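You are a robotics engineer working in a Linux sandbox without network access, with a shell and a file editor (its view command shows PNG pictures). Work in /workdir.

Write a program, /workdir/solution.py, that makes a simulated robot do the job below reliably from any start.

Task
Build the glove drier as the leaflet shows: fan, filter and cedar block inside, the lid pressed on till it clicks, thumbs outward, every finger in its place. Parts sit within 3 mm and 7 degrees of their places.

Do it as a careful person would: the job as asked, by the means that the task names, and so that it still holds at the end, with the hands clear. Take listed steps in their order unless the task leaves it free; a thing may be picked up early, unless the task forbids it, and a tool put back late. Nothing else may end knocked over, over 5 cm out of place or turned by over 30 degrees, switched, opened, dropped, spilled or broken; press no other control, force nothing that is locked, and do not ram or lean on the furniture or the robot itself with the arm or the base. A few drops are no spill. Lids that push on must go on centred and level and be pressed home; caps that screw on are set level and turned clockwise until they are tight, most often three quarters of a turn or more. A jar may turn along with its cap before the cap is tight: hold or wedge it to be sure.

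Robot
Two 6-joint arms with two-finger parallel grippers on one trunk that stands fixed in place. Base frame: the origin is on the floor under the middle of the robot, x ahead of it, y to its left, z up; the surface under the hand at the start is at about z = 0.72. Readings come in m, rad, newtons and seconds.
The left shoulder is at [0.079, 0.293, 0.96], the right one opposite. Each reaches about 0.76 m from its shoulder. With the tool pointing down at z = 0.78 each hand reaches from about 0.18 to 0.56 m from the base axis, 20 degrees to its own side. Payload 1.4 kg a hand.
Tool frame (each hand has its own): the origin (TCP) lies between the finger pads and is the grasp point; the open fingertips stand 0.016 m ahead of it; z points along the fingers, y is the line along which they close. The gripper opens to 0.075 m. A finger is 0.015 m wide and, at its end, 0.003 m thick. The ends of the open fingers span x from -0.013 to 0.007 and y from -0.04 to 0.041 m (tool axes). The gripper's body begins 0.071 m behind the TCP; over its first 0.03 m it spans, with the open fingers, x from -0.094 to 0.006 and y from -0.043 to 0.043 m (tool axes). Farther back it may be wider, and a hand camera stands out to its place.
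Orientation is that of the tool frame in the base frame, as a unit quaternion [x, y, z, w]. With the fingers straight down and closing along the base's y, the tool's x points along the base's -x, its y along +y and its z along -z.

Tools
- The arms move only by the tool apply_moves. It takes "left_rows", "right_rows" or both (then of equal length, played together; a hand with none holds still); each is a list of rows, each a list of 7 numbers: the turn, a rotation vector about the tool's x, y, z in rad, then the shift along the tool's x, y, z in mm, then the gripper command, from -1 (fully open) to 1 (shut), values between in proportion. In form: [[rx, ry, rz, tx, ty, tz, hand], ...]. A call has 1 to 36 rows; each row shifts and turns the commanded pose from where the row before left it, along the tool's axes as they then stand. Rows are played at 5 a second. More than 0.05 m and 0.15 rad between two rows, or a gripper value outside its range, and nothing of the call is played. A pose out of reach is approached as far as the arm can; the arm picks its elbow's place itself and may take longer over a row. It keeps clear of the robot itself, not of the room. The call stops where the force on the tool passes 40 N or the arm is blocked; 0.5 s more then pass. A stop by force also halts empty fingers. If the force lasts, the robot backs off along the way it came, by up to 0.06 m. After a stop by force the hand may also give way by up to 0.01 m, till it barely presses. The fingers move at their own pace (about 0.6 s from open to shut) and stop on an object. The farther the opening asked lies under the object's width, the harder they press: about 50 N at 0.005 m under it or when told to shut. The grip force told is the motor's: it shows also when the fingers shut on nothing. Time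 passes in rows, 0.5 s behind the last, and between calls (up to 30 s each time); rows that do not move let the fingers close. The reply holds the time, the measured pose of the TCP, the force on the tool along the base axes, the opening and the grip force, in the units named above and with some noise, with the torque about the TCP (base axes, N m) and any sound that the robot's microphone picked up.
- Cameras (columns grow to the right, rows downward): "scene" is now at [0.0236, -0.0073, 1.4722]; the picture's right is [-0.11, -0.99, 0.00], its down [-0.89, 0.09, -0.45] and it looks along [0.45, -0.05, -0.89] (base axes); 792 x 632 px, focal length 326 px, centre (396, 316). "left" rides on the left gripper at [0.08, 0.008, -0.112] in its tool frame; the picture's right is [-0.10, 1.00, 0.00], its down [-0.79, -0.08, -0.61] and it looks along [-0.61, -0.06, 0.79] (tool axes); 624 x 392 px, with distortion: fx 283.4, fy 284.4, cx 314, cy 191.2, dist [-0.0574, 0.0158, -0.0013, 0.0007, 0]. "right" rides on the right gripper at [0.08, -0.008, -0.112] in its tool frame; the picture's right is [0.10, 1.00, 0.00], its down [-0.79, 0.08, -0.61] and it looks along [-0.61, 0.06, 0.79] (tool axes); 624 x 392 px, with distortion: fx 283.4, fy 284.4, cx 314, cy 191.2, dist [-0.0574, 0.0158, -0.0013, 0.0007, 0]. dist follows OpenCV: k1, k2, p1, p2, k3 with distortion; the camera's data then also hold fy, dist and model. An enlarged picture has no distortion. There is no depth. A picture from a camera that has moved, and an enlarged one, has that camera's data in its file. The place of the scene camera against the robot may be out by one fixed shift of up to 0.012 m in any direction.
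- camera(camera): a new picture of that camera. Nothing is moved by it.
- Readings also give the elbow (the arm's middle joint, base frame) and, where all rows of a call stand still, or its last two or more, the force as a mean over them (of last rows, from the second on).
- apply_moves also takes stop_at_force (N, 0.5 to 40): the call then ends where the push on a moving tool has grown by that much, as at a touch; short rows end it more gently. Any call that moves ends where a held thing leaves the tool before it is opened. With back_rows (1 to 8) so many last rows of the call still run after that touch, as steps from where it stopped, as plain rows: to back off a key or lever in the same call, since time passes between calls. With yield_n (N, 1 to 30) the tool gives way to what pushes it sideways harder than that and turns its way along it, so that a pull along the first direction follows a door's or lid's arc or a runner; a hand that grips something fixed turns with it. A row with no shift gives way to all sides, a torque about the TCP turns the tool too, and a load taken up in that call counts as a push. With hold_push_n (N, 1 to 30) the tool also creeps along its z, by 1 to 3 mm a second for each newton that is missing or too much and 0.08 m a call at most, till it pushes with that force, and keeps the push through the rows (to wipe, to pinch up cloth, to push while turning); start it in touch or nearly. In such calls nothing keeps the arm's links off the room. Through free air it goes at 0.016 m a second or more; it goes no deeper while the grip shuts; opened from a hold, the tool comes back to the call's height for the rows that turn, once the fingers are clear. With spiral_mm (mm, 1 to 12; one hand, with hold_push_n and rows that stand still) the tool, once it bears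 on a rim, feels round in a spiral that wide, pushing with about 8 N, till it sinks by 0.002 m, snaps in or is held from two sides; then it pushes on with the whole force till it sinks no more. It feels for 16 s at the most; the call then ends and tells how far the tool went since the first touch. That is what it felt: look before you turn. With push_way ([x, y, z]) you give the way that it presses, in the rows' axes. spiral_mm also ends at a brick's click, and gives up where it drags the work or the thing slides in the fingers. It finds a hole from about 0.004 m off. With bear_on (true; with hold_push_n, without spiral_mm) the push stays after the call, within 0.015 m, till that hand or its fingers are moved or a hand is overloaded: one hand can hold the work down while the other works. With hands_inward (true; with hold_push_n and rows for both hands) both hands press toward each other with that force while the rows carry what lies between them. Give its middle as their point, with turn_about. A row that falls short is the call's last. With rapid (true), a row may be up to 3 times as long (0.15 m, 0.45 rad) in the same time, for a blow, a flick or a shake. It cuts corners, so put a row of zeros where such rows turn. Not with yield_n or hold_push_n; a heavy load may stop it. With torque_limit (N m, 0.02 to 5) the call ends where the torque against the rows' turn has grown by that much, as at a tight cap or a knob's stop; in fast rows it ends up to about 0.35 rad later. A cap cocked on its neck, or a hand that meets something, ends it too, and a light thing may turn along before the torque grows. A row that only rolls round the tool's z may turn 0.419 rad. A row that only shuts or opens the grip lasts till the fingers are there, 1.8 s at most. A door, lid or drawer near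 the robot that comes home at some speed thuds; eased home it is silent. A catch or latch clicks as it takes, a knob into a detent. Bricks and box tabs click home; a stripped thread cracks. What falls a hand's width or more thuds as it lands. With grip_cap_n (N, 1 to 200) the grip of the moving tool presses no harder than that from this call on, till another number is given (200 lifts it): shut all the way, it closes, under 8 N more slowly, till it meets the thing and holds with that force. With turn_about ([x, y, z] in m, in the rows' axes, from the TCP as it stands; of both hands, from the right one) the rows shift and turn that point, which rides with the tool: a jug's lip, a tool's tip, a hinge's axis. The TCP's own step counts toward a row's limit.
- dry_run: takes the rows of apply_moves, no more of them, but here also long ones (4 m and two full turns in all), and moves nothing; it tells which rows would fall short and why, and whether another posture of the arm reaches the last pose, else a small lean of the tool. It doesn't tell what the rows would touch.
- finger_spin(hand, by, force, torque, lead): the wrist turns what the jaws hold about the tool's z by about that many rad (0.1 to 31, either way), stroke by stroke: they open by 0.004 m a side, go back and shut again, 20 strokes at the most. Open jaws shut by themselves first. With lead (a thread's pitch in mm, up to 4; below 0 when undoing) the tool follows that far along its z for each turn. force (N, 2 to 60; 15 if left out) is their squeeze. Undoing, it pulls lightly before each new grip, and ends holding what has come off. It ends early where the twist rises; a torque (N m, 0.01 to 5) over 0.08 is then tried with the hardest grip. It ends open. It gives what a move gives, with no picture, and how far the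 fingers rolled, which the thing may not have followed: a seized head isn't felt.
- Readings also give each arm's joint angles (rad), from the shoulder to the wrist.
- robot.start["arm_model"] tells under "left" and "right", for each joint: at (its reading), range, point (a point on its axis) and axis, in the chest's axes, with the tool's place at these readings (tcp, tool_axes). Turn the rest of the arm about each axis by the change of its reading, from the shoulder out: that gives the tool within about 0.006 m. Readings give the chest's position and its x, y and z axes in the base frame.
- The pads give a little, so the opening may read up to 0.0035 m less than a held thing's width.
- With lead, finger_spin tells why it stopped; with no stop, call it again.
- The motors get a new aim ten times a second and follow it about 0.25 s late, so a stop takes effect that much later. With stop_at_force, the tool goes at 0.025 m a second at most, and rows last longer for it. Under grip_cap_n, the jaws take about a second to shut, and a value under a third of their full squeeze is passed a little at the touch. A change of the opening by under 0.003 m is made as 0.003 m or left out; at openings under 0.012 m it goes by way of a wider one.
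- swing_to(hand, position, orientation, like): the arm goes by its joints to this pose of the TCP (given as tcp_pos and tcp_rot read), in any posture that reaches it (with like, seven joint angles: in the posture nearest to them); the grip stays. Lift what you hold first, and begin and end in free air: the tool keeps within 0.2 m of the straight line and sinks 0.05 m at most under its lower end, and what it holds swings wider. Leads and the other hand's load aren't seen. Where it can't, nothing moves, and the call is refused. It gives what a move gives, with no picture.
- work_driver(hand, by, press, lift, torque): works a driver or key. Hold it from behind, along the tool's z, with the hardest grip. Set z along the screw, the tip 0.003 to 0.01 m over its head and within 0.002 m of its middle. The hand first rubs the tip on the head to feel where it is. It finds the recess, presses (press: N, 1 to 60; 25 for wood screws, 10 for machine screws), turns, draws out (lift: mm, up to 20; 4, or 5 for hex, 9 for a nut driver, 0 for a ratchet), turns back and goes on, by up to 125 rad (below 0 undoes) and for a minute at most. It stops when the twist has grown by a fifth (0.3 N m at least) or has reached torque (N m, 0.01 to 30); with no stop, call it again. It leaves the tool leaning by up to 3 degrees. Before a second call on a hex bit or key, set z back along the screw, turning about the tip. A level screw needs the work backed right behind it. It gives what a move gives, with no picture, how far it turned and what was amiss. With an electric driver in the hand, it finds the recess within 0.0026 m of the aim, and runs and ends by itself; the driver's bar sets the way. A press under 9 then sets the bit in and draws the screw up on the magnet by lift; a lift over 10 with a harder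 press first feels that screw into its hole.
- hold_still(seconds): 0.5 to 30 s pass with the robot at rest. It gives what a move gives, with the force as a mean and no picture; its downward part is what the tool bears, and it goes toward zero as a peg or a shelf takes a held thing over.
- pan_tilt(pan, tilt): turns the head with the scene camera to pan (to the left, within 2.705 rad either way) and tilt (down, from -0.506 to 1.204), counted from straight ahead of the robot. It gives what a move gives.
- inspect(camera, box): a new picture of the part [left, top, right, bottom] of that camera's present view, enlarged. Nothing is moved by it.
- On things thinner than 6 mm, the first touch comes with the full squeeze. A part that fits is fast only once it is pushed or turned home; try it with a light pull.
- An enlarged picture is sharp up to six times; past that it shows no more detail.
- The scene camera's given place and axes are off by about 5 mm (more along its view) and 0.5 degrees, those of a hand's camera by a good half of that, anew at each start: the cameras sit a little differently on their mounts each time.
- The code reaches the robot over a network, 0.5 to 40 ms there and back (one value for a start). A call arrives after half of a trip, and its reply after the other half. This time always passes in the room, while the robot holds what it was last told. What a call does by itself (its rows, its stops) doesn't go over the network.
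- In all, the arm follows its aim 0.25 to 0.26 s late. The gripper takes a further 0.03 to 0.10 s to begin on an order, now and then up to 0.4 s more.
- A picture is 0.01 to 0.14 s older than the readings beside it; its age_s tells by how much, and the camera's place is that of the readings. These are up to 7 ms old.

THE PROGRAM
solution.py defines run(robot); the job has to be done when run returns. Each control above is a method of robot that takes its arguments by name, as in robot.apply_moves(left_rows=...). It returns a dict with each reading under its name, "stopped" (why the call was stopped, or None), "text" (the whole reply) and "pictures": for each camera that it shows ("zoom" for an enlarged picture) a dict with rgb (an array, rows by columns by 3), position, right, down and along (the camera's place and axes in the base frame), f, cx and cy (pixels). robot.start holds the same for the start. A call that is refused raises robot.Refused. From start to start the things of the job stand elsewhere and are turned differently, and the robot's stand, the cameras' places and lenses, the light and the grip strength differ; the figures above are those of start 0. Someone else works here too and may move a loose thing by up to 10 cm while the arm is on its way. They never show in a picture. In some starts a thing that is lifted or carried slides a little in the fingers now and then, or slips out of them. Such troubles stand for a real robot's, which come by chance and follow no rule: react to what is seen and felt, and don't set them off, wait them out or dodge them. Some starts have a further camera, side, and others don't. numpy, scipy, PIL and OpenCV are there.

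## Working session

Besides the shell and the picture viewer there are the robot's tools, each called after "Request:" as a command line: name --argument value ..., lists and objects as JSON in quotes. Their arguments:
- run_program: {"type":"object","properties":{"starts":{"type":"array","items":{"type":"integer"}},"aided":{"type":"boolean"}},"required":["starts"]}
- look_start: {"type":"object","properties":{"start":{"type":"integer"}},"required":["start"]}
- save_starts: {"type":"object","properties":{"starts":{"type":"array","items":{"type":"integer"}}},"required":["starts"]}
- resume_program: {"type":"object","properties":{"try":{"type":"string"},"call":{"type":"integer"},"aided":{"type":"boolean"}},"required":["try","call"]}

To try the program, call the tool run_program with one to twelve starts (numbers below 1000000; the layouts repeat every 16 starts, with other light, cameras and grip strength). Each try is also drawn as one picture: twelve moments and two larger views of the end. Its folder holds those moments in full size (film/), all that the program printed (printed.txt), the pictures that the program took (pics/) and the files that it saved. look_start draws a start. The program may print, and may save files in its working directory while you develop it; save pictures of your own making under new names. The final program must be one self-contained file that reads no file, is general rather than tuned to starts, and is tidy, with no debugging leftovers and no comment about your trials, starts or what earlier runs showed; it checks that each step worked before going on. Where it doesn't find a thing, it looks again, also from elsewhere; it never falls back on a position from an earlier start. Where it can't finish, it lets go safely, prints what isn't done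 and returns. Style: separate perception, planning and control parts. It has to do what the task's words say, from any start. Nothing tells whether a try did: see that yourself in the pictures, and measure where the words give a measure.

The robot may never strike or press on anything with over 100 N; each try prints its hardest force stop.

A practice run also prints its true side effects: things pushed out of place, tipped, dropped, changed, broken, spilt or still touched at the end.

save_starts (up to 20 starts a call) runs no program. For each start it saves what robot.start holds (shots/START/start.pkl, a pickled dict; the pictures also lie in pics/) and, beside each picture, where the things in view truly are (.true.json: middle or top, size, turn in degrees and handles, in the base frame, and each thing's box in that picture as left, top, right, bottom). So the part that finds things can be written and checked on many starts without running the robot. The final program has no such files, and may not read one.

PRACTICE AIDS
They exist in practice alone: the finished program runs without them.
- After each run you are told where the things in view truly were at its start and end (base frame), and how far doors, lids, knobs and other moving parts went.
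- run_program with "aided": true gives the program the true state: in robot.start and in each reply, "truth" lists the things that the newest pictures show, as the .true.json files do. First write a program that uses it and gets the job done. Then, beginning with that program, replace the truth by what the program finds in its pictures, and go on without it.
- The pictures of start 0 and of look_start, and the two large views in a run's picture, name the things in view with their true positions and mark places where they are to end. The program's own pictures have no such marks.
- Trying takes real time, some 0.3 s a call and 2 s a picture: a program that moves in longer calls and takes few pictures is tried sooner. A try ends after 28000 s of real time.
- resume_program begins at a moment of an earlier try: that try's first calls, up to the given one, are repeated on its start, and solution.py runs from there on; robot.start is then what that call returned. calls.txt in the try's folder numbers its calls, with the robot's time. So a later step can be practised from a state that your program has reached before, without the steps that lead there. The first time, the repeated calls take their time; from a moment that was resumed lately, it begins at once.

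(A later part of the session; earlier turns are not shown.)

```bash
cd /workdir && cat src/a_geometry.py src/b_models.py
```

```text
import itertools

import cv2
import numpy as np
from scipy.optimize import least_squares
from scipy.spatial import ConvexHull, HalfspaceIntersection
from scipy.spatial.transform import Rotation

MM = 1e-3
DEG = np.pi / 180
X, Y, Z = np.eye(3)


class Trouble(Exception):
    """A step did not work out; the message says what was seen or felt."""


def note(*what):
    """Progress report."""
    print(*what)


# ======================================================================================
# Geometry: rigid poses and convex solids
# ======================================================================================

def norm(v):
    return np.sqrt((np.asarray(v, float) ** 2).sum(-1))


def unit(v):
    return np.asarray(v, float) / np.maximum(norm(v), 1e-12)[..., None]


def rot(vector):
    return cv2.Rodrigues(np.asarray(vector, float))[0]


def rotvec(R):
    return Rotation.from_matrix(R).as_rotvec()


def pose(R=None, p=(0, 0, 0)):
    T = np.eye(4)
    T[:3, 3] = p
    if R is not None:
        T[:3, :3] = R
    return T


def shift(x, y, z):
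    return pose(None, (x, y, z))


def turn(axis, angle):
    return pose(rot(np.asarray(axis) * angle))


def inv(T):
    return pose(T[:3, :3].T, -T[:3, :3].T @ T[:3, 3])


def rigid(T):
    """T with the rounding errors taken out of its rotation."""
    R = T[:3, :3]
    return pose(1.5 * R - .5 * R @ R.T @ R, T[:3, 3])


def carry(T, points):
    return np.asarray(points) @ T[:3, :3].T + T[:3, 3]


def moved(T, by):
    """T shifted along the axes of its parent frame."""
    return pose(T[:3, :3], T[:3, 3] + by)


def twisted(T, x):
    """T shifted by x[:3] and turned by x[3:], both in its own axes."""
    return T @ pose(rot(x[3:]), x[:3])


def twist(A, B):
    """The inverse of twisted: what takes A to B."""
    D = inv(A) @ B
    return np.r_[D[:3, 3], rotvec(D[:3, :3])]


def blend(A, B, t):
    return twisted(A, twist(A, B) * t)


def angle_between(a, b):
    return np.arccos(np.clip(unit(a) @ unit(b), -1, 1))


def aligning(a, b):
    """The least rotation that takes direction a to direction b."""
    axis = np.cross(a, b)
    if norm(axis) < 1e-9:
        axis = np.cross(a, X if abs(unit(a)[0]) < .9 else Y)
    return rot(unit(axis) * angle_between(a, b))


def yaw_of(T):
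    return np.arctan2(T[1, 0] - T[0, 1], T[0, 0] + T[1, 1])


def hull_faces(points):
    """Planes (normal, offset) of the convex hull, and its edges as (start, end, face, face)."""
    hull = ConvexHull(points)
    planes, face_of = [], []
    for equation in hull.equations:
        same = np.flatnonzero(np.abs(np.reshape(planes, (-1, 4)) - equation).max(1) < 1e-6)
        face_of.append(same[0] if len(same) else len(planes))
        if not len(same):
            planes.append(equation)
    edges = [(*points[np.delete(hull.simplices[i], k)], face_of[i], face_of[j])
             for i, around in enumerate(hull.neighbors) for k, j in enumerate(around)
             if i < j and face_of[i] != face_of[j]]
    return np.array(planes), edges


class Solid:
    """The convex hull of points given in mm, with edges rounded by `radius` mm.

    `traced` solids lend their edges to pose fitting; `paint` is a flat mark with no bulk.
    """

    def __init__(self, points, colour, radius=0., traced=True, paint=False):
        points = np.array(points, float) * MM
        self.colour, self.radius, self.traced, self.paint = np.array(colour, float), radius * MM, traced, paint
        self.planes, self.edges = hull_faces(points)
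        self.corners = points[ConvexHull(points).vertices]
        self.normals = self.planes[:, :3]
        if radius:
            core = HalfspaceIntersection(self.planes + [0, 0, 0, self.radius], self.corners.mean(0))
            planes, self.edges = hull_faces(np.unique(core.intersections.round(10), axis=0))
            self.normals = planes[:, :3]


def box(x, y, z):
    """Corners of a box; a single number stands for a range from minus to plus that."""
    return np.array(list(itertools.product(*[(-r, r) if np.isscalar(r) else r for r in (x, y, z)])), float)


def lathe(profile, at=(0, 0), sides=24):
    """Points of a body turned about a vertical axis, from (radius, height) pairs."""
    angles = (np.arange(sides) + .5) * 2 * np.pi / sides
    grow = 2 / (1 + np.cos(np.pi / sides))
    return np.array([(at[0] + r * grow * np.cos(a), at[1] + r * grow * np.sin(a), z)
                     for r, z in profile for a in angles])


def slab(outline, x):
    """Points of an outline in (y, z), drawn out along x."""
    return np.array([(side, y, z) for side in ((-x, x) if np.isscalar(x) else x) for y, z in outline], float)


class Shape:
    """A union of convex solids, with points along its edges and over its skin."""

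    def __init__(self, solids, step=1.5 * MM):
        self.solids = solids
        self.bulk = [s for s in solids if not s.paint]
        self.planes = np.vstack([s.planes for s in solids])
        self.starts = np.cumsum([0] + [len(s.planes) for s in solids[:-1]])
        self.owner = np.repeat(np.arange(len(solids)), [len(s.planes) for s in solids])
        self.colours = np.array([s.colour for s in solids])
        self.corners = np.vstack([s.corners for s in solids])
        self.low, self.high = self.corners.min(0), self.corners.max(0)
        self.centre = (self.low + self.high) / 2
        self.reach = norm(self.corners - self.centre).max()
        self._sample_edges(step)
        self._skins = {}

    def _sample_edges(self, step):
        rows = [np.zeros((0, 14))]
        for index, solid in enumerate(self.solids):
            for a, b, f, g in solid.edges if solid.traced else ():
                length = norm(b - a)
                count = int(np.clip(round(length / step), 1, 120))
                if length > .2 * MM:
                    along = a + (b - a) * (np.arange(count)[:, None] + .5) / count
                    rest = np.r_[(b - a) / length, solid.normals[f], solid.normals[g], solid.radius, index]
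                    rows.append(np.c_[along, np.tile(rest, (count, 1))])
        rows = np.vstack(rows)
        points, normals, radius, index = rows[:, :3], rows[:, 6:12].reshape(-1, 2, 3), rows[:, 12], rows[:, 13].astype(int)
        bare = np.zeros((len(rows), 2), bool)
        for k in (0, 1):
            inward = -unit(normals[:, 1 - k] - normals[:, k] * (normals[:, 0] * normals[:, 1]).sum(1)[:, None])
            depth = self.depths(points + normals[:, k] * (radius[:, None] + .05 * MM) + inward * .2 * MM)
            depth[np.arange(len(rows)), index] = 1
            depth[:, [s.paint for s in self.solids]] = 1
            bare[:, k] = depth.min(1) > 0
        keep = bare.any(1)
        self.edge_points, self.edge_ways, self.edge_normals = points[keep], rows[keep, 3:6], normals[keep]
        self.edge_radius, self.edge_solid, self.edge_bare = radius[keep], index[keep], bare[keep]

    def depths(self, points):
        """For each point and solid, a lower bound of the distance (negative inside)."""
        return np.maximum.reduceat(points @ self.planes[:, :3].T + self.planes[:, 3], self.starts, axis=1)

    def distance(self, points):
        return self.depths(points).min(1)

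    def cast(self, origin, ways, skip):
        """Where rays first meet a solid other than `skip`: distance, solid and face normal."""
        height = (self.planes[:, :3] @ origin + self.planes[:, 3]).astype(np.float32)
        slope = (ways @ self.planes[:, :3].T).astype(np.float32)
        with np.errstate(divide="ignore", invalid="ignore"):
            t = -height / slope
        entry = np.where(slope < 0, t, np.float32(-9))
        enter = np.maximum.reduceat(entry, self.starts, axis=1)
        leave = np.minimum.reduceat(np.where(slope < 0, np.float32(9), t), self.starts, axis=1)
        enter[~((enter < leave) & (enter > 0)) | (skip[:, None] == np.arange(len(self.solids)))] = np.inf
        solid = enter.argmin(1)
        face = np.where(self.owner == solid[:, None], entry, -np.inf).argmax(1)
        return enter.min(1), solid, self.planes[face, :3]

    def skin(self, spacing):
        """Points about `spacing` apart that cover the surface, corners included."""
        if spacing not in self._skins:
            points = []
            for solid in self.bulk:
                for a, b, c in solid.corners[ConvexHull(solid.corners).simplices]:
                    n = int(np.ceil(max(norm(b - a), norm(c - a), norm(c - b)) / spacing * 1.5))
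                    i, j = np.triu_indices(n + 1)
                    points.append(a + np.outer(i / n, b - a) + np.outer(1 - j / n, c - a))
            points = np.vstack(points)
            points = points[self.distance(points) > -.3 * MM]
            points = points[np.argsort(-norm(points - self.centre))]
            self._skins[spacing] = points[np.unique(np.floor(points / spacing), axis=0, return_index=True)[1]]
        return self._skins[spacing]


class Frame:
    """A pose that hangs from a parent frame; with a shape, it is a body of the scene."""

    def __init__(self, local=None, parent=None, shape=None, name=""):
        self.local = np.eye(4) if local is None else local
        self.parent, self.shape, self.name = parent, shape, name

    @property
    def T(self):
        return self.local if self.parent is None else self.parent.T @ self.local

    @T.setter
    def T(self, T):
        self.local = rigid(T if self.parent is None else inv(self.parent.T) @ T)

    @property
    def middle(self):
        return carry(self.T, self.shape.centre)

    def hang_from(self, parent):
        T = self.T
        self.parent = parent
        self.T = T

    def hangs_from(self, other):
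        return self is other or (self.parent is not None and self.parent.hangs_from(other))

    def copy(self):
        """A free-standing snapshot of this frame."""
        return Frame(self.T, None, self.shape, self.name)
# ======================================================================================
# Models: the parts, their surroundings and the gripper (sizes in mm)
# ======================================================================================

WHITE, GREY, BLACK = (228, 228, 226), (175, 175, 178), (46, 46, 48)
WOOD, FELT = (212, 180, 122), (62, 100, 72)
MAT_THICKNESS = 9 * MM
OPEN = 75 * MM


def peg(radius, low, high, at=(0, 0)):
    return lathe([(radius, low), (radius, high - 1), (radius - 1, high)], at, 16)


def spigot(x, y, low, high, at=(0, 0)):
    return np.r_[box(x, y, (low, high - 1.2)), box(x - 1.2, y - 1.2, (high - 1.2, high))] + (*at, 0)


def mat_shape():
    solids = [Solid(box((-230.3, 110), 440.3, (-9, -.1)), WOOD), Solid(box((-226.2, 105.8), 436.2, (-1, 0)), FELT)]
    for side in (1, -1):
        solids += [Solid(peg(4, 0, 10, (55, side * y)), WOOD) for y in range(195, 400, 50)]
        solids.append(Solid(spigot(8.6, 14.6, 0, 12.2, (-45, side * 300)), WOOD))
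    solids += [Solid(box((-165, -125), (y - 3, y + 3), (0, 8.2)), WOOD) for y in (-362.4, -378)]
    return Shape(solids, 3 * MM)


def base_shape():
    solids = [Solid(box(51, 136, (0, 8)), WHITE, traced=False), Solid(lathe([(19, 8), (19, 12.2)], sides=32), BLACK),
              Solid(peg(2.6, 12.2, 34.3), (120, 120, 120))]
    for s in (1, -1):
        solids += [Solid(box((s * 50.8, s * 55), 140, (0, 46)), WHITE, .6),
                   Solid(box(55, (s * 135.8, s * 140), (0, 46)), WHITE, .6),
                   Solid(box(18.5, (88 + s * 25.6, 88 + s * 28.5), (8, 16)), WHITE)]
        for t in (1, -1):
            solids += [Solid(box((t * 15.6, t * 18.5), (88 + s * 12.2, 88 + s * 25.6), (8, 16)), WHITE),
                       Solid(box((t * 43, t * 50.8), (-80 + s * 4.3, -80 + s * 8.5), (8, 35.3)), WHITE)]
    return Shape(solids, 2 * MM)


def lid_shape():
    solids = [Solid(box(55, 140, (0, 4)), GREY, .6), Solid(box(50.5, 135.5, (-7, 0)), GREY, traced=False),
              Solid(lathe([(14, 4), (14, 22.4), (12.2, 24.2)], sides=32), WHITE)]
    for y in (72, -72):
        solids += [Solid(spigot(9, 15, 4, 22, (0, y)), (150, 150, 153)),
                   Solid(box(4.9, (y - 10.9, y + 10.9), (21, 22.05)), BLACK, paint=True)]
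    return Shape(solids, 2 * MM)


def wrist_shape():
    return Shape([Solid(box(15, 22, (0, 40.2)), BLACK, 4.7), Solid(spigot(9, 15, 40.2, 58), (66, 66, 68))])


def palm_shape():
    foot = box(14, 21.8, (0, 5.4))
    solids = [Solid(np.r_[foot, box(14, 48, (31, 61))], WHITE, .6),
              Solid(np.r_[foot, box(14, (21.8, 75.2), (29.7, 37))], WHITE, .6),
              Solid(peg(4.4, 37, 54, (0, 64.2)), WHITE)]
    return Shape(solids + [Solid(peg(4.4, 61, 78, (0, y)), WHITE) for y in (-36, -12, 12, 36)])


def filter_shape():
    mesh = [Solid(box(46.9, (s * 3, s * 4.05), (3.6, 26.4)), (205, 205, 208), paint=True) for s in (1, -1)]
    return Shape([Solid(box(50.5, 4, (0, 30)), (45, 125, 200), .5)] + mesh)


def tube_shape(radius, height, colour):
    dome = [(radius * np.cos(a), height - radius * (1 - np.sin(a))) for a in np.radians([0, 18, 36, 54, 72, 86])]
    return Shape([Solid(lathe([(radius, 0)] + dome), colour)])


def finger_shape(side):
    """A finger in the tool's axes, with its pad at y = 0."""
    def cut(z, back, front, inner, outer):
        return box((back, front), (side * inner, side * outer), (z, z))

    tip, waist, root = cut(15.4, -5.7, 6.5, 0, 2.8), cut(-12, -29, 7.4, .8, 7.1), cut(-54, -62, 8.8, 2.7, 23)
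    heel = np.r_[root, cut(-66, -90, 8, 2.7, 24), cut(-49, -90, -62, 2.7, 22), cut(-38, -60, -50, 2.7, 17)]
    return Shape([Solid(np.r_[tip, waist], BLACK), Solid(np.r_[waist, root], BLACK), Solid(heel, BLACK, traced=False)], MM)


def block(x, y, z, colour=BLACK):
    """A box that only hides things or stands in the way."""
    return Shape([Solid(box(x, y, z), colour, traced=False)])


FINGERS = [finger_shape(1), finger_shape(-1)]
GRIPPER = Shape([Solid(points, BLACK, traced=False) for points in (
    box((-94, 8), 45, (-92, -66)), lathe([(31, -170), (31, -92)], (-44, 0), 12),
    np.r_[box((66, 104), 28, (-140, -96)), box((-20, 0), 20, (-135, -110))])])


class Grasp:
    """Where the tool stands in a part's axes, how wide the part is there and what speaks against it."""

    def __init__(self, T, width, cost):
        self.T, self.width, self.cost = T, width, cost


def grasps_across(axis, width, spots, angles, cost=0., down=-Z):
    """Grasps that close along `axis`, coming in at the given angles from the direction `down`."""
    grasps = []
    for spot, angle, sign in itertools.product(spots, angles, (1, -1)):
        y, z = axis * sign, rot(axis * angle * DEG) @ down
        grasps.append(Grasp(pose(np.c_[np.cross(y, z), y, z], np.array(spot) * MM), width * MM, cost))
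    return grasps


def leans(most, step=7.5):
    return np.arange(-most, most + 1, step)


class Kind:
    """A sort of part.

    `order` turns about its z leave it as it was. It can rest with any of `ups` pointing upward.
    Over the last `sinks` mm it is guided into its seat, where it takes `push` newtons to go home.
    """

    def __init__(self, name, shape, hue, order, ups, grasps=(), sinks=0, push=0, squeeze=200):
        self.name, self.shape, self.hue, self.ups, self.grasps = name, shape, hue, ups, grasps
        self.sinks, self.push, self.squeeze = sinks * MM, push, squeeze
        self.round = order > 4
        self.symmetries = np.array([turn(Z, 2 * np.pi * k / order) for k in range(order)])

    def off_rest(self, up):
        """The angle between a direction in the part's axes and the nearest that is upward when it rests."""
        if self.round:
            up = np.array([norm(up[:2]), 0, up[2]])
        return min(angle_between(up, sign * rest) for rest in self.ups for sign in (1, -1))

    def resting(self, up, yaw, place):
        """The pose with `up` upward, in which the part's middle is over `place` and it rests at that height."""
        R = rot(Z * yaw) @ aligning(up, Z)
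        low = (self.shape.corners @ R.T)[:, 2].min()
        return pose(R, np.r_[place[:2] - (R @ self.shape.centre)[:2], place[2] - low])


def tube_kind(name, radius, height, hue, colour):
    grasps = [grasp for depth, cost in ((radius + 10, 0), (radius + 5, .4))
              for grasp in grasps_across(Y, 2 * radius, [(0, 0, height - depth)], np.arange(0, 91, 7.5), cost)]
    return Kind(name, tube_shape(radius, height, colour), hue, 24, [Z, X], grasps, 17, 28)


BASE = Kind("base", base_shape(), "white", 1, [Z])
CEDAR = Kind("cedar block", Shape([Solid(box(15, 25, (0, 24)), (180, 88, 55), 1.2)]), "red", 2, [Z, X, Y],
             grasps_across(X, 30, [(0, 0, 20)], leans(67.5)) + grasps_across(Y, 50, [(0, 0, 25.5)], leans(67.5), .3),
             8, 8)
FILTER = Kind("filter", filter_shape(), "blue", 2, [Z, Y, X],
              grasps_across(Y, 8, [(0, 0, 26)], leans(60))
              + grasps_across(Y, 8, [(30, 0, 23)], np.arange(30, 61, 7.5), 1)
              + grasps_across(Z, 30, [(25, 0, 15)], leans(60, 15), 1, -X)
              + grasps_across(Z, 30, [(25, 12, 15), (25, -12, 15)], leans(60, 15), 1, -X),
              38, 8, 20)
FAN = Kind("fan", Shape([Solid(lathe([(28, 0), (28, 24)], sides=48), BLACK)]), "black", 24, [Z, X],
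           grasps_across(Y, 56, [(0, 0, 20)], np.arange(0, 68, 7.5)), 22, 8, 25)
LID = Kind("lid", lid_shape(), "grey", 2, [Z],
           [grasp for k in range(12) for grasp in grasps_across(rot(Z * k * 15 * DEG) @ Y, 28, [(0, 0, 22.5)], leans(30))],
           7, 30)
WRIST_TUBE = Kind("wrist tube", wrist_shape(), "black", 2, [Z, X, Y],
                  grasps_across(X, 30, [(0, 0, 32)], leans(67.5)) + grasps_across(Y, 44, [(0, 0, 32)], leans(67.5), .1),
                  18, 28)
PALM = Kind("palm", palm_shape(), "white", 1, [Z, X, -X],
            grasps_across(X, 28, [(0, 0, 53)], leans(67.5)) + grasps_across(Y, 32.8, [(0, 0, 79)], leans(60), 1.5),
            18, 28)
THUMB = tube_kind("thumb", 9, 48, "orange", (235, 120, 40))
LITTLE = tube_kind("little finger", 7.5, 50, "yellow", (232, 200, 50))
MEDIUM = tube_kind("medium finger", 8, 64, "teal", (35, 160, 160))
LONG = tube_kind("long finger", 8, 75, "purple", (125, 70, 175))


class Part(Frame):
    def __init__(self, kind, T):
        super().__init__(T, None, kind.shape, kind.name)
        self.kind = kind

    def keep_spin(self, before):
        """Take back a round part's turn about its own axis since it stood at `before`: no picture tells it."""
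        if self.kind.round:
            self.local = pose(aligning(before[:3, 2], self.local[:3, 2]) @ before[:3, :3], self.local[:3, 3])


class Seat:
    """A place in the drier for one part of a kind, given in the axes of the part that holds it."""

    def __init__(self, name, kind, holder=None, at=(0, 0, 0), yaw=0):
        self.name, self.kind, self.holder = name, kind, holder
        self.local = pose(rot(Z * yaw), np.array(at) * MM)
        self.part = None

    @property
    def T(self):
        return self.holder.part.T @ self.local


def leaflet_steps():
    """The base's seat, and the other seats in the leaflet's order; a hand's fingers go in shortest first."""
    base = Seat("base", BASE)
    lid = Seat("lid", LID, base, (0, 0, 46))
    steps = [Seat("cedar block", CEDAR, base, (0, 88, 8)), Seat("filter", FILTER, base, (0, -80, 8)),
             Seat("fan", FAN, base, (0, 0, 12.2)), lid]
    wrists = {"left": Seat("left wrist tube", WRIST_TUBE, lid, (0, 72, 4)),
              "right": Seat("right wrist tube", WRIST_TUBE, lid, (0, -72, 4), np.pi)}
    palms = {side: Seat(f"{side} palm", PALM, wrist, (0, 0, 40.2)) for side, wrist in wrists.items()}
    fingers = [("thumb", THUMB, 64.2, 37), ("little finger", LITTLE, -36, 61), ("ring finger", MEDIUM, -12, 61),
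               ("index finger", MEDIUM, 36, 61), ("middle finger", LONG, 12, 61)]
    steps += [*wrists.values(), *palms.values()]
    steps += [Seat(f"{side} {name}", kind, palm, (0, y, z)) for side, palm in palms.items() for name, kind, y, z in fingers]
    return base, steps
```

```bash
cd /workdir && cat src/c_kinematics.py src/d_fitting.py src/e1_world.py
```

```text
# ======================================================================================
# The arms' kinematics
# ======================================================================================

SIDES = {"left": 1, "right": -1}
JOINT_RANGE = np.array([[-2.58, 2.58], [-1.53, 2.05], [.035, 3.05], [-1.535, 1.535], [.035, 3.1], [-2.059, 2.059]])
UPPER_ARM, FOREARM, WRIST, HAND = .264, (.245, .06), .074, np.array([.044, 0, .1663])
DOWNWARD = np.diag([-1., 1, -1])
JOINT_AXES = np.array([Z, Y, Y, Y, -X, Z])
LINKS = [shift(.06, 0, .96), pose(None, (.02, 0, 0)), pose(rot(-Y * np.pi / 2), (0, 0, UPPER_ARM)),
         pose(rot(-Y * np.pi / 2), (FOREARM[0], 0, FOREARM[1])), pose(rot(X * np.pi / 2), (0, 0, -WRIST)),
         pose(DOWNWARD)]
LINK_MASSES = [(1, (0, 0, .13), 1.2), (2, (.12, 0, .05), .9), (3, (0, 0, -.04), .45), (4, (0, 0, -.02), .4),
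               (5, (.005, 0, .07), .6)]


def turns(axis, angles):
    """Poses that turn about one axis by each of the angles."""
    K = np.zeros((4, 4))
    K[:3, :3] = np.cross(np.eye(3), axis)
    angles = np.asarray(angles)[..., None, None]
    return np.eye(4) + np.sin(angles) * K + (1 - np.cos(angles)) * (K @ K)


def link_frames(q, side):
    """The frames of the six links and of the tool, for joint angles of shape (..., 6)."""
    T, frames = shift(0, .3 * side, 0), []
    for joint, (link, axis) in enumerate(zip(LINKS, JOINT_AXES)):
        T = T @ link @ turns(axis, q[..., joint])
        frames.append(T)
    return frames + [T @ pose(None, HAND)]


def tool_pose(q, side):
    return link_frames(q, side)[-1]


def joint_angles(T, side):
    """The joint angles that put the tool at poses of shape (..., 4, 4); NaN where out of reach."""
    wrist = T[..., :3, 3] - T[..., :3, :3] @ HAND - (.06, .3 * side, .96)
    q1 = np.arctan2(wrist[..., 1], wrist[..., 0])
    R = turns(Z, -q1) @ T
    q5 = np.arccos(np.clip(R[..., 1, 2], -1, 1))
    pitch = np.arctan2(-R[..., 0, 2], -R[..., 2, 2])
    out = np.hypot(wrist[..., 0], wrist[..., 1]) - .02 + WRIST * np.sin(pitch)
    up = wrist[..., 2] + WRIST * np.cos(pitch)
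    a, b, d = UPPER_ARM, np.hypot(*FOREARM), np.hypot(out, up)
    with np.errstate(invalid="ignore"):
        q2 = np.arctan2(out, up) - np.arccos((a * a + d * d - b * b) / (2 * a * d))
        q3 = np.pi - np.arccos((a * a + b * b - d * d) / (2 * a * b)) + np.arctan2(FOREARM[1], FOREARM[0])
    roll = DOWNWARD @ (turns(X, q5 - np.pi / 2) @ turns(Y, -pitch) @ R)[..., :3, :3]
    return np.stack([q1, q2, q3, pitch - q2 - q3 + np.pi, q5, np.arctan2(roll[..., 1, 0], roll[..., 0, 0])], -1)


def joint_room(q):
    """How far, in rad, a posture is from the joints' ends, a stretched elbow and a locked wrist."""
    low, high = JOINT_RANGE[:, 0] + [0, 0, .36, 0, .2, 0], JOINT_RANGE[:, 1] - [0, 0, .1, 0, .2, 0]
    return np.nan_to_num(np.minimum(q - low, high - q).min(-1), nan=-1)


def jacobian(q, side):
    """Shift and turn of the tool, in the base's axes, for each joint."""
    frames = link_frames(q, side)
    axes = np.array([T[:3, :3] @ axis for T, axis in zip(frames, JOINT_AXES)])
    return np.vstack([np.cross(axes, [frames[-1][:3, 3] - T[:3, 3] for T in frames[:6]]).T, axes.T])


def gravity_torques(q, side):
    """Rough torques of the arm's weight about its joints."""
    frames, torques = link_frames(q, side), np.zeros(q.shape)
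    for link, centre, mass in LINK_MASSES:
        weight_at = (frames[link] @ np.r_[centre, 1])[..., :3]
        for joint, T in enumerate(frames[:link + 1]):
            moment = np.cross(weight_at - T[..., :3, 3], -9.81 * mass * Z)
            torques[..., joint] += (moment * (T[..., :3, :3] @ JOINT_AXES[joint])).sum(-1)
    return torques


class Calibration:
    """Where an arm's tool truly is for given joint readings: a Kalman filter fed by the hand's camera.

    The state is in six groups of six: the arm's mount, each joint's offset, sag and backlash, the
    tool's mount, and what is left over near the present posture.
    """

    MOUNT, OFFSET, SAG, BACKLASH, TOOL, REST = (slice(6 * k, 6 * k + 6) for k in range(6))
    SPREAD = np.r_[[12 * MM] * 3, [.012] * 3, [.035] * 6, 0, .002, .002, .012, .012, .012, [.0008] * 6,
                   [1.5 * MM] * 3, [.006] * 3, [.7 * MM] * 3, [.003] * 3]
    PIVOT = shift(.4, 0, .75)

    def __init__(self, side, q):
        self.side, self.q, self.slack = side, q, np.zeros(6)
        self.x, self.P = np.zeros(36), np.diag(self.SPREAD ** 2)
        self.x[self.BACKLASH] = -.0012

    def _mount(self):
        return twisted(self.PIVOT, self.x[self.MOUNT]) @ inv(self.PIVOT)

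    def _tool(self):
        return twisted(np.eye(4), self.x[self.TOOL] + self.x[self.REST])

    def _bend(self, q):
        return self.x[self.OFFSET] + self.x[self.SAG] * gravity_torques(q, self.side) + self.x[self.BACKLASH] * self.slack

    def frames(self, q):
        """The true frames of the links and the tool, for readings of shape (..., 6)."""
        mount = self._mount()
        frames = [mount @ T for T in link_frames(q + self._bend(q), self.side)]
        return frames[:6] + [frames[6] @ self._tool()]

    def pose(self, q):
        return self.frames(q)[-1]

    def readings(self, T):
        """The joint readings at which the tool truly stands at the poses T; NaN where out of reach."""
        true = joint_angles(inv(self._mount()) @ T @ inv(self._tool()), self.side)
        return true - self._bend(true - self.x[self.OFFSET])

    def advance(self, q):
        """The joints have moved on to q."""
        step, self.q = q - self.q, q
        self.slack = np.clip(self.slack + step / .002, -1, 1)
        kept = np.ones(36)
        kept[self.REST] = np.exp(-norm(step) / .5)
        self.x *= kept
        self.P = self.P * np.outer(kept, kept) + np.diag((1 - kept ** 2 + 2e-5 * norm(step)) * self.SPREAD ** 2)

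    def _slope(self):
        T = self.pose(self.q)
        to_tool = np.kron(np.eye(2), T[:3, :3].T)
        mount = np.eye(6)
        mount[:3, 3:] = np.cross(np.eye(3), T[:3, 3] - self.PIVOT[:3, 3]).T
        J = to_tool @ jacobian(self.q + self._bend(self.q), self.side)
        return np.hstack([to_tool @ mount, J, J * gravity_torques(self.q, self.side), J * self.slack, np.eye(6), np.eye(6)])

    def covariance(self):
        """Of the tool's pose, in its own axes."""
        H = self._slope()
        return H @ self.P @ H.T

    def learn(self, T, covariance):
        """Take in the tool's pose as fitted to pictures, starting from this filter's own belief."""
        H, before = self._slope(), self.covariance()
        gain = self.P @ H.T @ np.linalg.inv(before)
        for _ in range(2):
            self.x += gain @ twist(self.pose(self.q), T)
        self.P -= gain @ (before - covariance) @ gain.T
        self.P[self.REST, self.REST] += np.diag(self.SPREAD[self.REST] ** 2) * .1
# ======================================================================================
# Perception: fitting the models to the edges in pictures
# ======================================================================================

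class View:
    """A picture without distortion and the frame of the camera that took it."""

    def __init__(self, image, f, centre, frame):
        self.image, self.f, self.centre, self.frame = image, f, np.array(centre, float), frame
        self.size = np.array(image.shape[1::-1])
        self._blurred = {}

    @staticmethod
    def mount(picture):
        """The camera's pose as the robot reports it."""
        axes = np.array([picture["right"], picture["down"], picture["along"]], float).T
        return pose(Rotation.from_matrix(axes).as_matrix(), picture["position"])

    @classmethod
    def of(cls, picture, frame):
        return cls(picture["rgb"], picture["f"], (picture["cx"] - .5, picture["cy"] - .5), frame)

    def project(self, points):
        local = carry(inv(self.frame.T), points)
        return self.f * local[..., :2] / np.maximum(local[..., 2:], 1e-3) + self.centre

    def rays(self, pixels):
        flat = (np.asarray(pixels, float) - self.centre) / self.f
        return unit(np.concatenate([flat, np.ones(flat.shape[:-1] + (1,))], -1)) @ self.frame.T[:3, :3].T

    def at_height(self, pixels, z):
        ways, origin = self.rays(pixels), self.frame.T[:3, 3]
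        return origin + ways * (z - origin[2]) / ways[..., 2:]

    def shows(self, pixels, margin=3):
        return ((pixels > margin) & (pixels < self.size - 1 - margin)).all(-1)

    def box_round(self, points, margin, most_zoom):
        """A part of the picture, of the same proportions, that holds the points."""
        pixels = np.clip(self.project(points), 0, self.size)
        low, high = pixels.min(0) - margin, pixels.max(0) + margin
        size = np.round(self.size * np.clip(((high - low) / self.size).max(), 1 / most_zoom, 1))
        corner = np.round(np.clip((low + high - size) / 2, 0, self.size - size))
        return [*corner, *(corner + size)]

    def shrunk(self, k):
        w, h = self.size // k
        small = cv2.resize(self.image[:h * k, :w * k], (w, h), interpolation=cv2.INTER_AREA)
        return View(small, self.f / k, (self.centre + .5) / k - .5, self.frame)

    def cropped(self, points, margin):
        pixels = self.project(points)
        low = np.clip(pixels.min(0) - margin, 0, self.size - 8).astype(int)
        high = np.clip(pixels.max(0) + margin, low + 8, self.size).astype(int)
        return View(self.image[low[1]:high[1], low[0]:high[0]], self.f, self.centre - low, self.frame)

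    def colours(self, pixels, blur=.8):
        """Colours at an array (rows, columns, 2) of pixels."""
        if blur not in self._blurred:
            self._blurred[blur] = cv2.GaussianBlur(self.image.astype(np.float32), (0, 0), blur)
        return cv2.remap(self._blurred[blur], pixels.astype(np.float32), None, cv2.INTER_LINEAR,
                         borderMode=cv2.BORDER_REPLICATE)


def shaded(colours, normals):
    """Light comes from above: faces look the darker the less they face up."""
    return colours * (.66 + .34 * np.maximum(normals[:, 2:], -.5))


def cast_rays(origin, ways, scene, own=None, own_solid=None):
    """Distance, expected colour and index of the first body that each ray meets."""
    distance, colour, which = np.full(len(ways), np.inf), np.full((len(ways), 3), 170.), np.full(len(ways), -1)
    for index, body in enumerate(scene):
        T, shape = body.T, body.shape
        to_middle = carry(T, shape.centre) - origin
        near = np.flatnonzero(to_middle @ to_middle - np.maximum(ways @ to_middle, 0) ** 2 < shape.reach ** 2)
        if len(near):
            skip = np.full(len(near), -1) if own is None else np.where(own[near] == index, own_solid[near], -1)
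            t, solid, normal = shape.cast((origin - T[:3, 3]) @ T[:3, :3], ways[near] @ T[:3, :3], skip)
            first = t < distance[near]
            distance[near[first]], which[near[first]] = t[first], index
            colour[near[first]] = shaded(shape.colours[solid[first]], normal[first] @ T[:3, :3].T)
    return distance, colour, which


class Outline:
    """The edge points of some bodies that a view should show, with the change of colour across each."""

    def __init__(self, view, bodies, scene, most=260):
        self.view, self.bodies = view, bodies
        scene = list(bodies) + [b for b in scene if b not in bodies]
        origin = view.frame.T[:3, 3]
        parts = [self._edges_of(index, body, origin, 2 * most) for index, body in enumerate(bodies)]
        own, solid, local, world, outward, inner, outer, rim = (np.concatenate(c) for c in zip(*parts))
        aim = world + outward * np.where(rim, .3 * MM, 0)[:, None] - origin
        distance, behind, _ = cast_rays(origin, unit(aim), scene, own, solid)
        change = np.where(rim[:, None], behind, outer) - inner
        keep = np.flatnonzero((distance > norm(aim) - 1.6 * MM) & (norm(change) > 18))
        keep = np.concatenate([self._thinned(keep[own[keep] == index], most) for index in range(len(bodies))])
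        self.own, self.local = own[keep], local[keep]
        self.trust = np.where(rim & (distance < norm(aim) + 2 * MM), .25, 1.)[keep]   # shadows blur contact lines
        self.change, self.contrast = unit(change[keep]), norm(change[keep])
        world, outward = world[keep], outward[keep]
        self.normal = unit(view.project(world + outward * .1 * MM) - view.project(world))
        along = unit(view.project(world + np.cross(unit(world - origin), outward) * .1 * MM) - view.project(world))
        self.normal = unit(self.normal - along * (self.normal * along).sum(1)[:, None])
        self.pixels_per_m = view.f / norm(world - origin)

    @staticmethod
    def _thinned(indices, most):
        return indices if len(indices) <= most else indices[np.linspace(0, len(indices) - 1, most).astype(int)]

    def _edges_of(self, index, body, origin, most):
        shape, T = body.shape, body.T
        R = T[:3, :3]
        to_eye = unit((origin - T[:3, 3]) @ R - shape.edge_points)
        facing = np.einsum("nkc,nc->nk", shape.edge_normals, to_eye) * np.where(shape.edge_bare, 1, 0)
        seen = facing > 1e-6
        sharp = (shape.edge_normals[:, 0] * shape.edge_normals[:, 1]).sum(1) < .8
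        plain = shape.edge_radius < 1.6 * MM
        rim = seen[:, 0] != seen[:, 1]
        use = np.flatnonzero(rim | (seen.all(1) & sharp & plain & (facing.min(1) > .12)))
        use = use[self.view.shows(self.view.project(carry(T, shape.edge_points[use])))]
        use = self._thinned(use, 2 * most)
        rim, front = rim[use], facing[use].argmax(1)
        near, far = shape.edge_normals[use, front], shape.edge_normals[use, 1 - front]
        outward = unit(np.cross(shape.edge_ways[use], to_eye[use]))
        outward *= np.sign((outward * (far - near * (near * far).sum(1)[:, None])).sum(1) + 1e-12)[:, None]
        buried = ~shape.edge_bare[use].all(1)
        bulge = np.where(buried[:, None], near, np.where(rim[:, None], outward, unit(near + far)))
        local = shape.edge_points[use] + bulge * shape.edge_radius[use, None]
        colour = shape.colours[shape.edge_solid[use]]
        return (np.full(len(use), index), shape.edge_solid[use], local, carry(T, local), outward @ R.T,
                shaded(colour, near @ R.T), shaded(colour, far @ R.T), rim)

    def __len__(self):
        return len(self.own)

    def world(self):
        points = np.empty_like(self.local)
        for index, body in enumerate(self.bodies):
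            points[self.own == index] = carry(body.T, self.local[self.own == index])
        return points

    def response(self, pixels, span, blur):
        """Strength of the expected colour step at whole-pixel offsets along each normal."""
        offsets = np.arange(-span - 1, span + 2)[None, :, None] * self.normal[:, None]
        along = self.normal[:, None, ::-1] * [1, -1]
        colours = sum(self.view.colours(pixels[:, None] + offsets + along * k, blur) for k in (-1.3, 0, 1.3)) / 3
        level = np.einsum("nkc,nc->nk", colours, self.change)
        return (level[:, 2:] - level[:, :-2]) * (.9 + blur) / self.contrast[:, None]

    def match(self, spread):
        """For each point, where along its normal the likeliest edge lies, and how clear it is."""
        pixels = self.view.project(self.world())
        span = int(np.ceil(2.2 * spread)) + 2
        strength = self.response(pixels, span, .8)
        before, here, after = strength[:, :-2], strength[:, 1:-1], strength[:, 2:]
        peak = (here >= before) & (here > after) & (here * self.contrast[:, None] > 7) & (here > .1)
        offset = np.arange(1 - span, span) + .5 * (before - after) / np.minimum(before - 2 * here + after, -1e-6)
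        merit = np.where(peak, np.minimum(here, .7) * np.exp(-.5 * (offset / spread) ** 2), 0)
        rows, best = np.arange(len(self)), merit.argmax(1)
        found = (merit[rows, best] > 0) & self.view.shows(pixels)
        offset = np.where(found, offset[rows, best], 0)
        clarity = np.where(found, np.minimum(here[rows, best] * self.contrast / 30, 1) * self.trust, 0)
        return (pixels * self.normal).sum(1) + offset, offset, clarity

    def agreement(self, within=1.5):
        """For each body: the share of its points that have an edge close by, and their number."""
        if not len(self):
            return [(0., 0)] * len(self.bodies)
        _, offset, clarity = self.match(within)
        good = (clarity > 0) & (np.abs(offset) < within)
        weight = np.minimum(self.contrast, 70) * self.trust
        mine = [self.own == index for index in range(len(self.bodies))]
        return [(float((good * weight)[m].sum() / max(weight[m].sum(), 1)), int(m.sum())) for m in mine]

    def scores(self, pixels, blur):
        """How well each of many placements (trials, points, 2) of the points lies on edges."""
        step = self.normal * max(blur, 1)
        across = self.view.colours(pixels + step, blur) - self.view.colours(pixels - step, blur)
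        strength = np.einsum("tnc,nc->tn", across, self.change) / np.minimum(self.contrast, 110)
        return (np.clip(strength, -.1, .55) * self.view.shows(pixels)).mean(1)


class Prior:
    """Says that a frame is free to be fitted, and how far it may be from where it is now believed to be.

    `place` and `angle` are standard deviations, as one number or one for each of the given `axes`
    (default: the world's), about the point `pivot` of the frame.
    """

    def __init__(self, frame, place, angle, axes=None, pivot=None):
        self.frame = frame
        pivot = (np.zeros(3) if frame.shape is None else frame.shape.centre) if pivot is None else pivot
        self.handle = pose(frame.T[:3, :3].T @ (np.eye(3) if axes is None else axes), pivot)
        self.mean = frame.local @ self.handle
        self.sigma = np.maximum(np.r_[np.broadcast_to(place, 3), np.broadcast_to(angle, 3)], 1e-6)
        self.information = np.diag(self.sigma ** -2)

    @classmethod
    def from_covariance(cls, frame, covariance):
        """For a covariance in the frame's own axes, about its origin."""
        prior = cls(frame, *np.sqrt(np.diag(covariance)).reshape(2, 3), frame.T[:3, :3], np.zeros(3))
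        prior.information = np.linalg.inv(covariance)
        return prior

    def offset(self):
        return twist(self.mean, self.frame.local @ self.handle)

    def step(self, x):
        self.frame.local = rigid(twisted(self.frame.local @ self.handle, x) @ inv(self.handle))


def edge_jacobian(outline, world, priors):
    """How each edge point moves along its normal, in pixels, as the free frames move."""
    camera = outline.view.frame.T
    local = carry(inv(camera), world)
    pull = np.c_[outline.normal, -(outline.normal * local[:, :2]).sum(1) / local[:, 2]]
    pull = (pull * outline.view.f / local[:, 2:]) @ camera[:3, :3].T
    J = np.zeros((len(world), 6 * len(priors)))
    for k, prior in enumerate(priors):
        sign = np.array([float(body.hangs_from(prior.frame)) for body in outline.bodies])[outline.own]
        sign = sign - outline.view.frame.hangs_from(prior.frame)
        if sign.any():
            T = prior.frame.T @ prior.handle
            J[:, 6 * k:6 * k + 3] = pull @ T[:3, :3] * sign[:, None]
            J[:, 6 * k + 3:6 * k + 6] = np.cross(world - T[:3, 3], pull) @ T[:3, :3] * sign[:, None]
    return J


def fit(sights, priors, spreads=(6, 3.5, 2, 1.3), most=260):
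    """Move the free frames till the models' edges lie on those of the pictures.

    Each sight is (view, bodies to trace, bodies that may hide or back them). Returns the
    covariance of the result, in the priors' coordinates.
    """
    count = 6 * len(priors)
    H = np.eye(count)
    for level, spread in enumerate(spreads):
        if level % 2 == 0 or level == len(spreads) - 1:
            outlines = [o for o in (Outline(*sight, most) for sight in sights) if len(o)]
        for _ in range(2):
            matches = [outline.match(spread) for outline in outlines]
            for _ in range(2):
                H, g = np.zeros((count, count)), np.zeros(count)
                for k, prior in enumerate(priors):
                    H[6 * k:6 * k + 6, 6 * k:6 * k + 6] = prior.information
                    g[6 * k:6 * k + 6] = -prior.information @ prior.offset()
                for outline, (goal, _, clarity) in zip(outlines, matches):
                    world = outline.world()
                    miss = goal - (outline.view.project(world) * outline.normal).sum(1)
                    crowd = np.maximum(np.bincount(outline.own)[outline.own] / 40, 1)
                    variance = (.35 + .12 * spread) ** 2 + (.1 * MM * outline.pixels_per_m) ** 2
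                    weight = clarity / (1 + (miss / (.6 * spread)) ** 2) ** 2 / crowd / variance
                    J = edge_jacobian(outline, world, priors)
                    H += J.T @ (J * weight[:, None])
                    g += J.T @ (miss * weight)
                x = np.linalg.solve(H, g)
                for k, prior in enumerate(priors):
                    prior.step(x[6 * k:6 * k + 6])
    return np.linalg.inv(H)


def search(sights, prior, trials, blur=2.):
    """Try many offsets (rows of six, in the prior's coordinates) of one frame and keep the best."""
    score, points = np.zeros(len(trials)), 0
    T = prior.frame.T @ prior.handle
    turns = Rotation.from_rotvec(trials[:, 3:]).as_matrix()
    for view, bodies, scene in sights:
        outline = Outline(view, bodies, scene, max(300 // len(bodies), 40))
        if not len(outline):
            continue
        local = carry(inv(T), outline.world())
        points += len(outline)
        for first in range(0, len(trials), 1000):
            some = slice(first, first + 1000)
            if view.frame.hangs_from(prior.frame):
                tried = (local - trials[some, None, :3]) @ turns[some]
            else:
                tried = local @ turns[some].transpose(0, 2, 1) + trials[some, None, :3]
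            score[some] += outline.scores(view.project(carry(T, tried)), blur) * len(outline)
    score = score / max(points, 1) - .002 * ((trials / prior.sigma) ** 2).sum(1)
    prior.step(trials[score.argmax()])
    return score.max()


def grid(*ranges):
    """All combinations of six offsets, each given as 0 or as (reach, step)."""
    axes = [np.arange(-round(r[0] / r[1]), round(r[0] / r[1]) + 1) * r[1] if r else [0.] for r in ranges]
    return np.stack(np.meshgrid(*axes), -1).reshape(-1, 6)
# ======================================================================================
# Perception: what is known of the table, and looks with a hand's camera
# ======================================================================================

class World:
    """Everything on and round the table, in the robot's base frame."""

    def __init__(self):
        self.mat = Frame(shift(.45, 0, .729), None, mat_shape(), "mat")
        self.table = Frame(None, self.mat, block((-272, 600), 596, (-40, -9), WOOD), "table")
        self.fixtures = [Frame(None, None, block((-300, 150), 407, (820, 893)), "the robot's plate")]
        self.fixtures += [Frame(None, self.mat, block((-700, 700), (side * 600, side * 700), (-700, 900), GREY), "wall")
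                          for side in (1, -1)]
        self.parts = []

    def bodies(self):
        return [self.mat, self.table] + self.fixtures + self.parts

    def ground(self, point):
        """The height of the mat or the table under a point."""
        local = carry(inv(self.mat.T), point)[:2]
        on_mat = ((local > self.mat.shape.low[:2]) & (local < self.mat.shape.high[:2])).all()
        return self.mat.T[2, 3] - (0 if on_mat else MAT_THICKNESS)

    def lies_flat(self, part):
        up = part.T[2, :3]
        height = carry(part.T, part.shape.corners)[:, 2].min() - self.ground(part.middle)
        return abs(height) < 1.5 * MM and part.kind.off_rest(up) < 1.5 * DEG

    def loose_prior(self, part, place=3 * MM, angle=4 * DEG):
        if self.lies_flat(part):
            return Prior(part, (place, place, .4 * MM), (.4 * DEG, .4 * DEG, angle))
        return Prior(part, place, angle)


def corners_of(*bodies):
    return np.vstack([carry(body.T, body.shape.corners) for body in bodies])


def locate_eye(arm, views):
    """Fit the camera's place on the gripper to views of the fingers, each given with their opening."""
    sights = []
    for view, width in views:
        fingers = [Frame(shift(0, side * width / 2, 0), arm.tool, shape) for side, shape in zip((1, -1), FINGERS)]
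        sights.append((view, fingers, fingers + [arm.body]))
    prior = Prior(arm.eye, 3 * MM, .004, arm.tool.T[:3, :3])
    search(sights, prior, grid((7 * MM, .7 * MM), (7 * MM, .7 * MM), (6 * MM, 1.5 * MM), 0, 0, 0), 1.5)
    fit(sights, [prior], (5, 3, 2, 1.5))


def look(world, arm, focus=None, priors=()):
    """Fit the tool's pose, and the frames of the priors, to what the hand's camera shows.

    With `focus` points, an enlarged picture of them is used too. Returns for each body the
    share of its outline that was found and the number of points tried.
    """
    wide = arm.picture()
    scene, traced = world.bodies() + arm.hand(), [world.mat] + world.parts
    sights = [(wide, traced, scene)]
    if focus is not None:
        sights.append((arm.picture(focus), traced, scene))
    spins = {prior.frame: prior.frame.local for prior in priors if prior.frame in world.parts}
    tool = Prior.from_covariance(arm.tool, arm.model.covariance())
    doubt = tool.sigma[3:].max() + tool.sigma[:3].max() / .25
    if doubt > .02:
        reach = min(2.5 * doubt, .16)
        search([(wide, [body for body in traced if body is not arm.held], scene)],
               Prior(arm.tool, .01, doubt, arm.eye.T[:3, :3], arm.eye.local[:3, 3]),
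               grid(0, 0, 0, (reach, .012), (reach, .012), (reach * .7, .03)), 3.)
        fit(sights[:1], [tool], (6, 6, 5), 100)
    fit(sights[:1], [tool, *priors], (5, 3), 100)
    covariance = fit(sights, [tool, *priors], (5, 3, 2, 1.3), 160)
    for part, before in spins.items():
        part.keep_spin(before)
    found = np.array([Outline(*sight, 160).agreement(1.3 * np.sqrt(sight[0].f / wide.f)) for sight in sights])
    counts = found[..., 1].sum(0)
    shares = found.prod(-1).sum(0) / np.maximum(counts, 1)
    if shares @ counts > .5 * counts.sum():
        arm.model.learn(arm.tool.T, covariance[:6, :6])
    arm.tool.T = arm.model.pose(arm.q)
    return dict(zip(traced, zip(shares, counts)))
```

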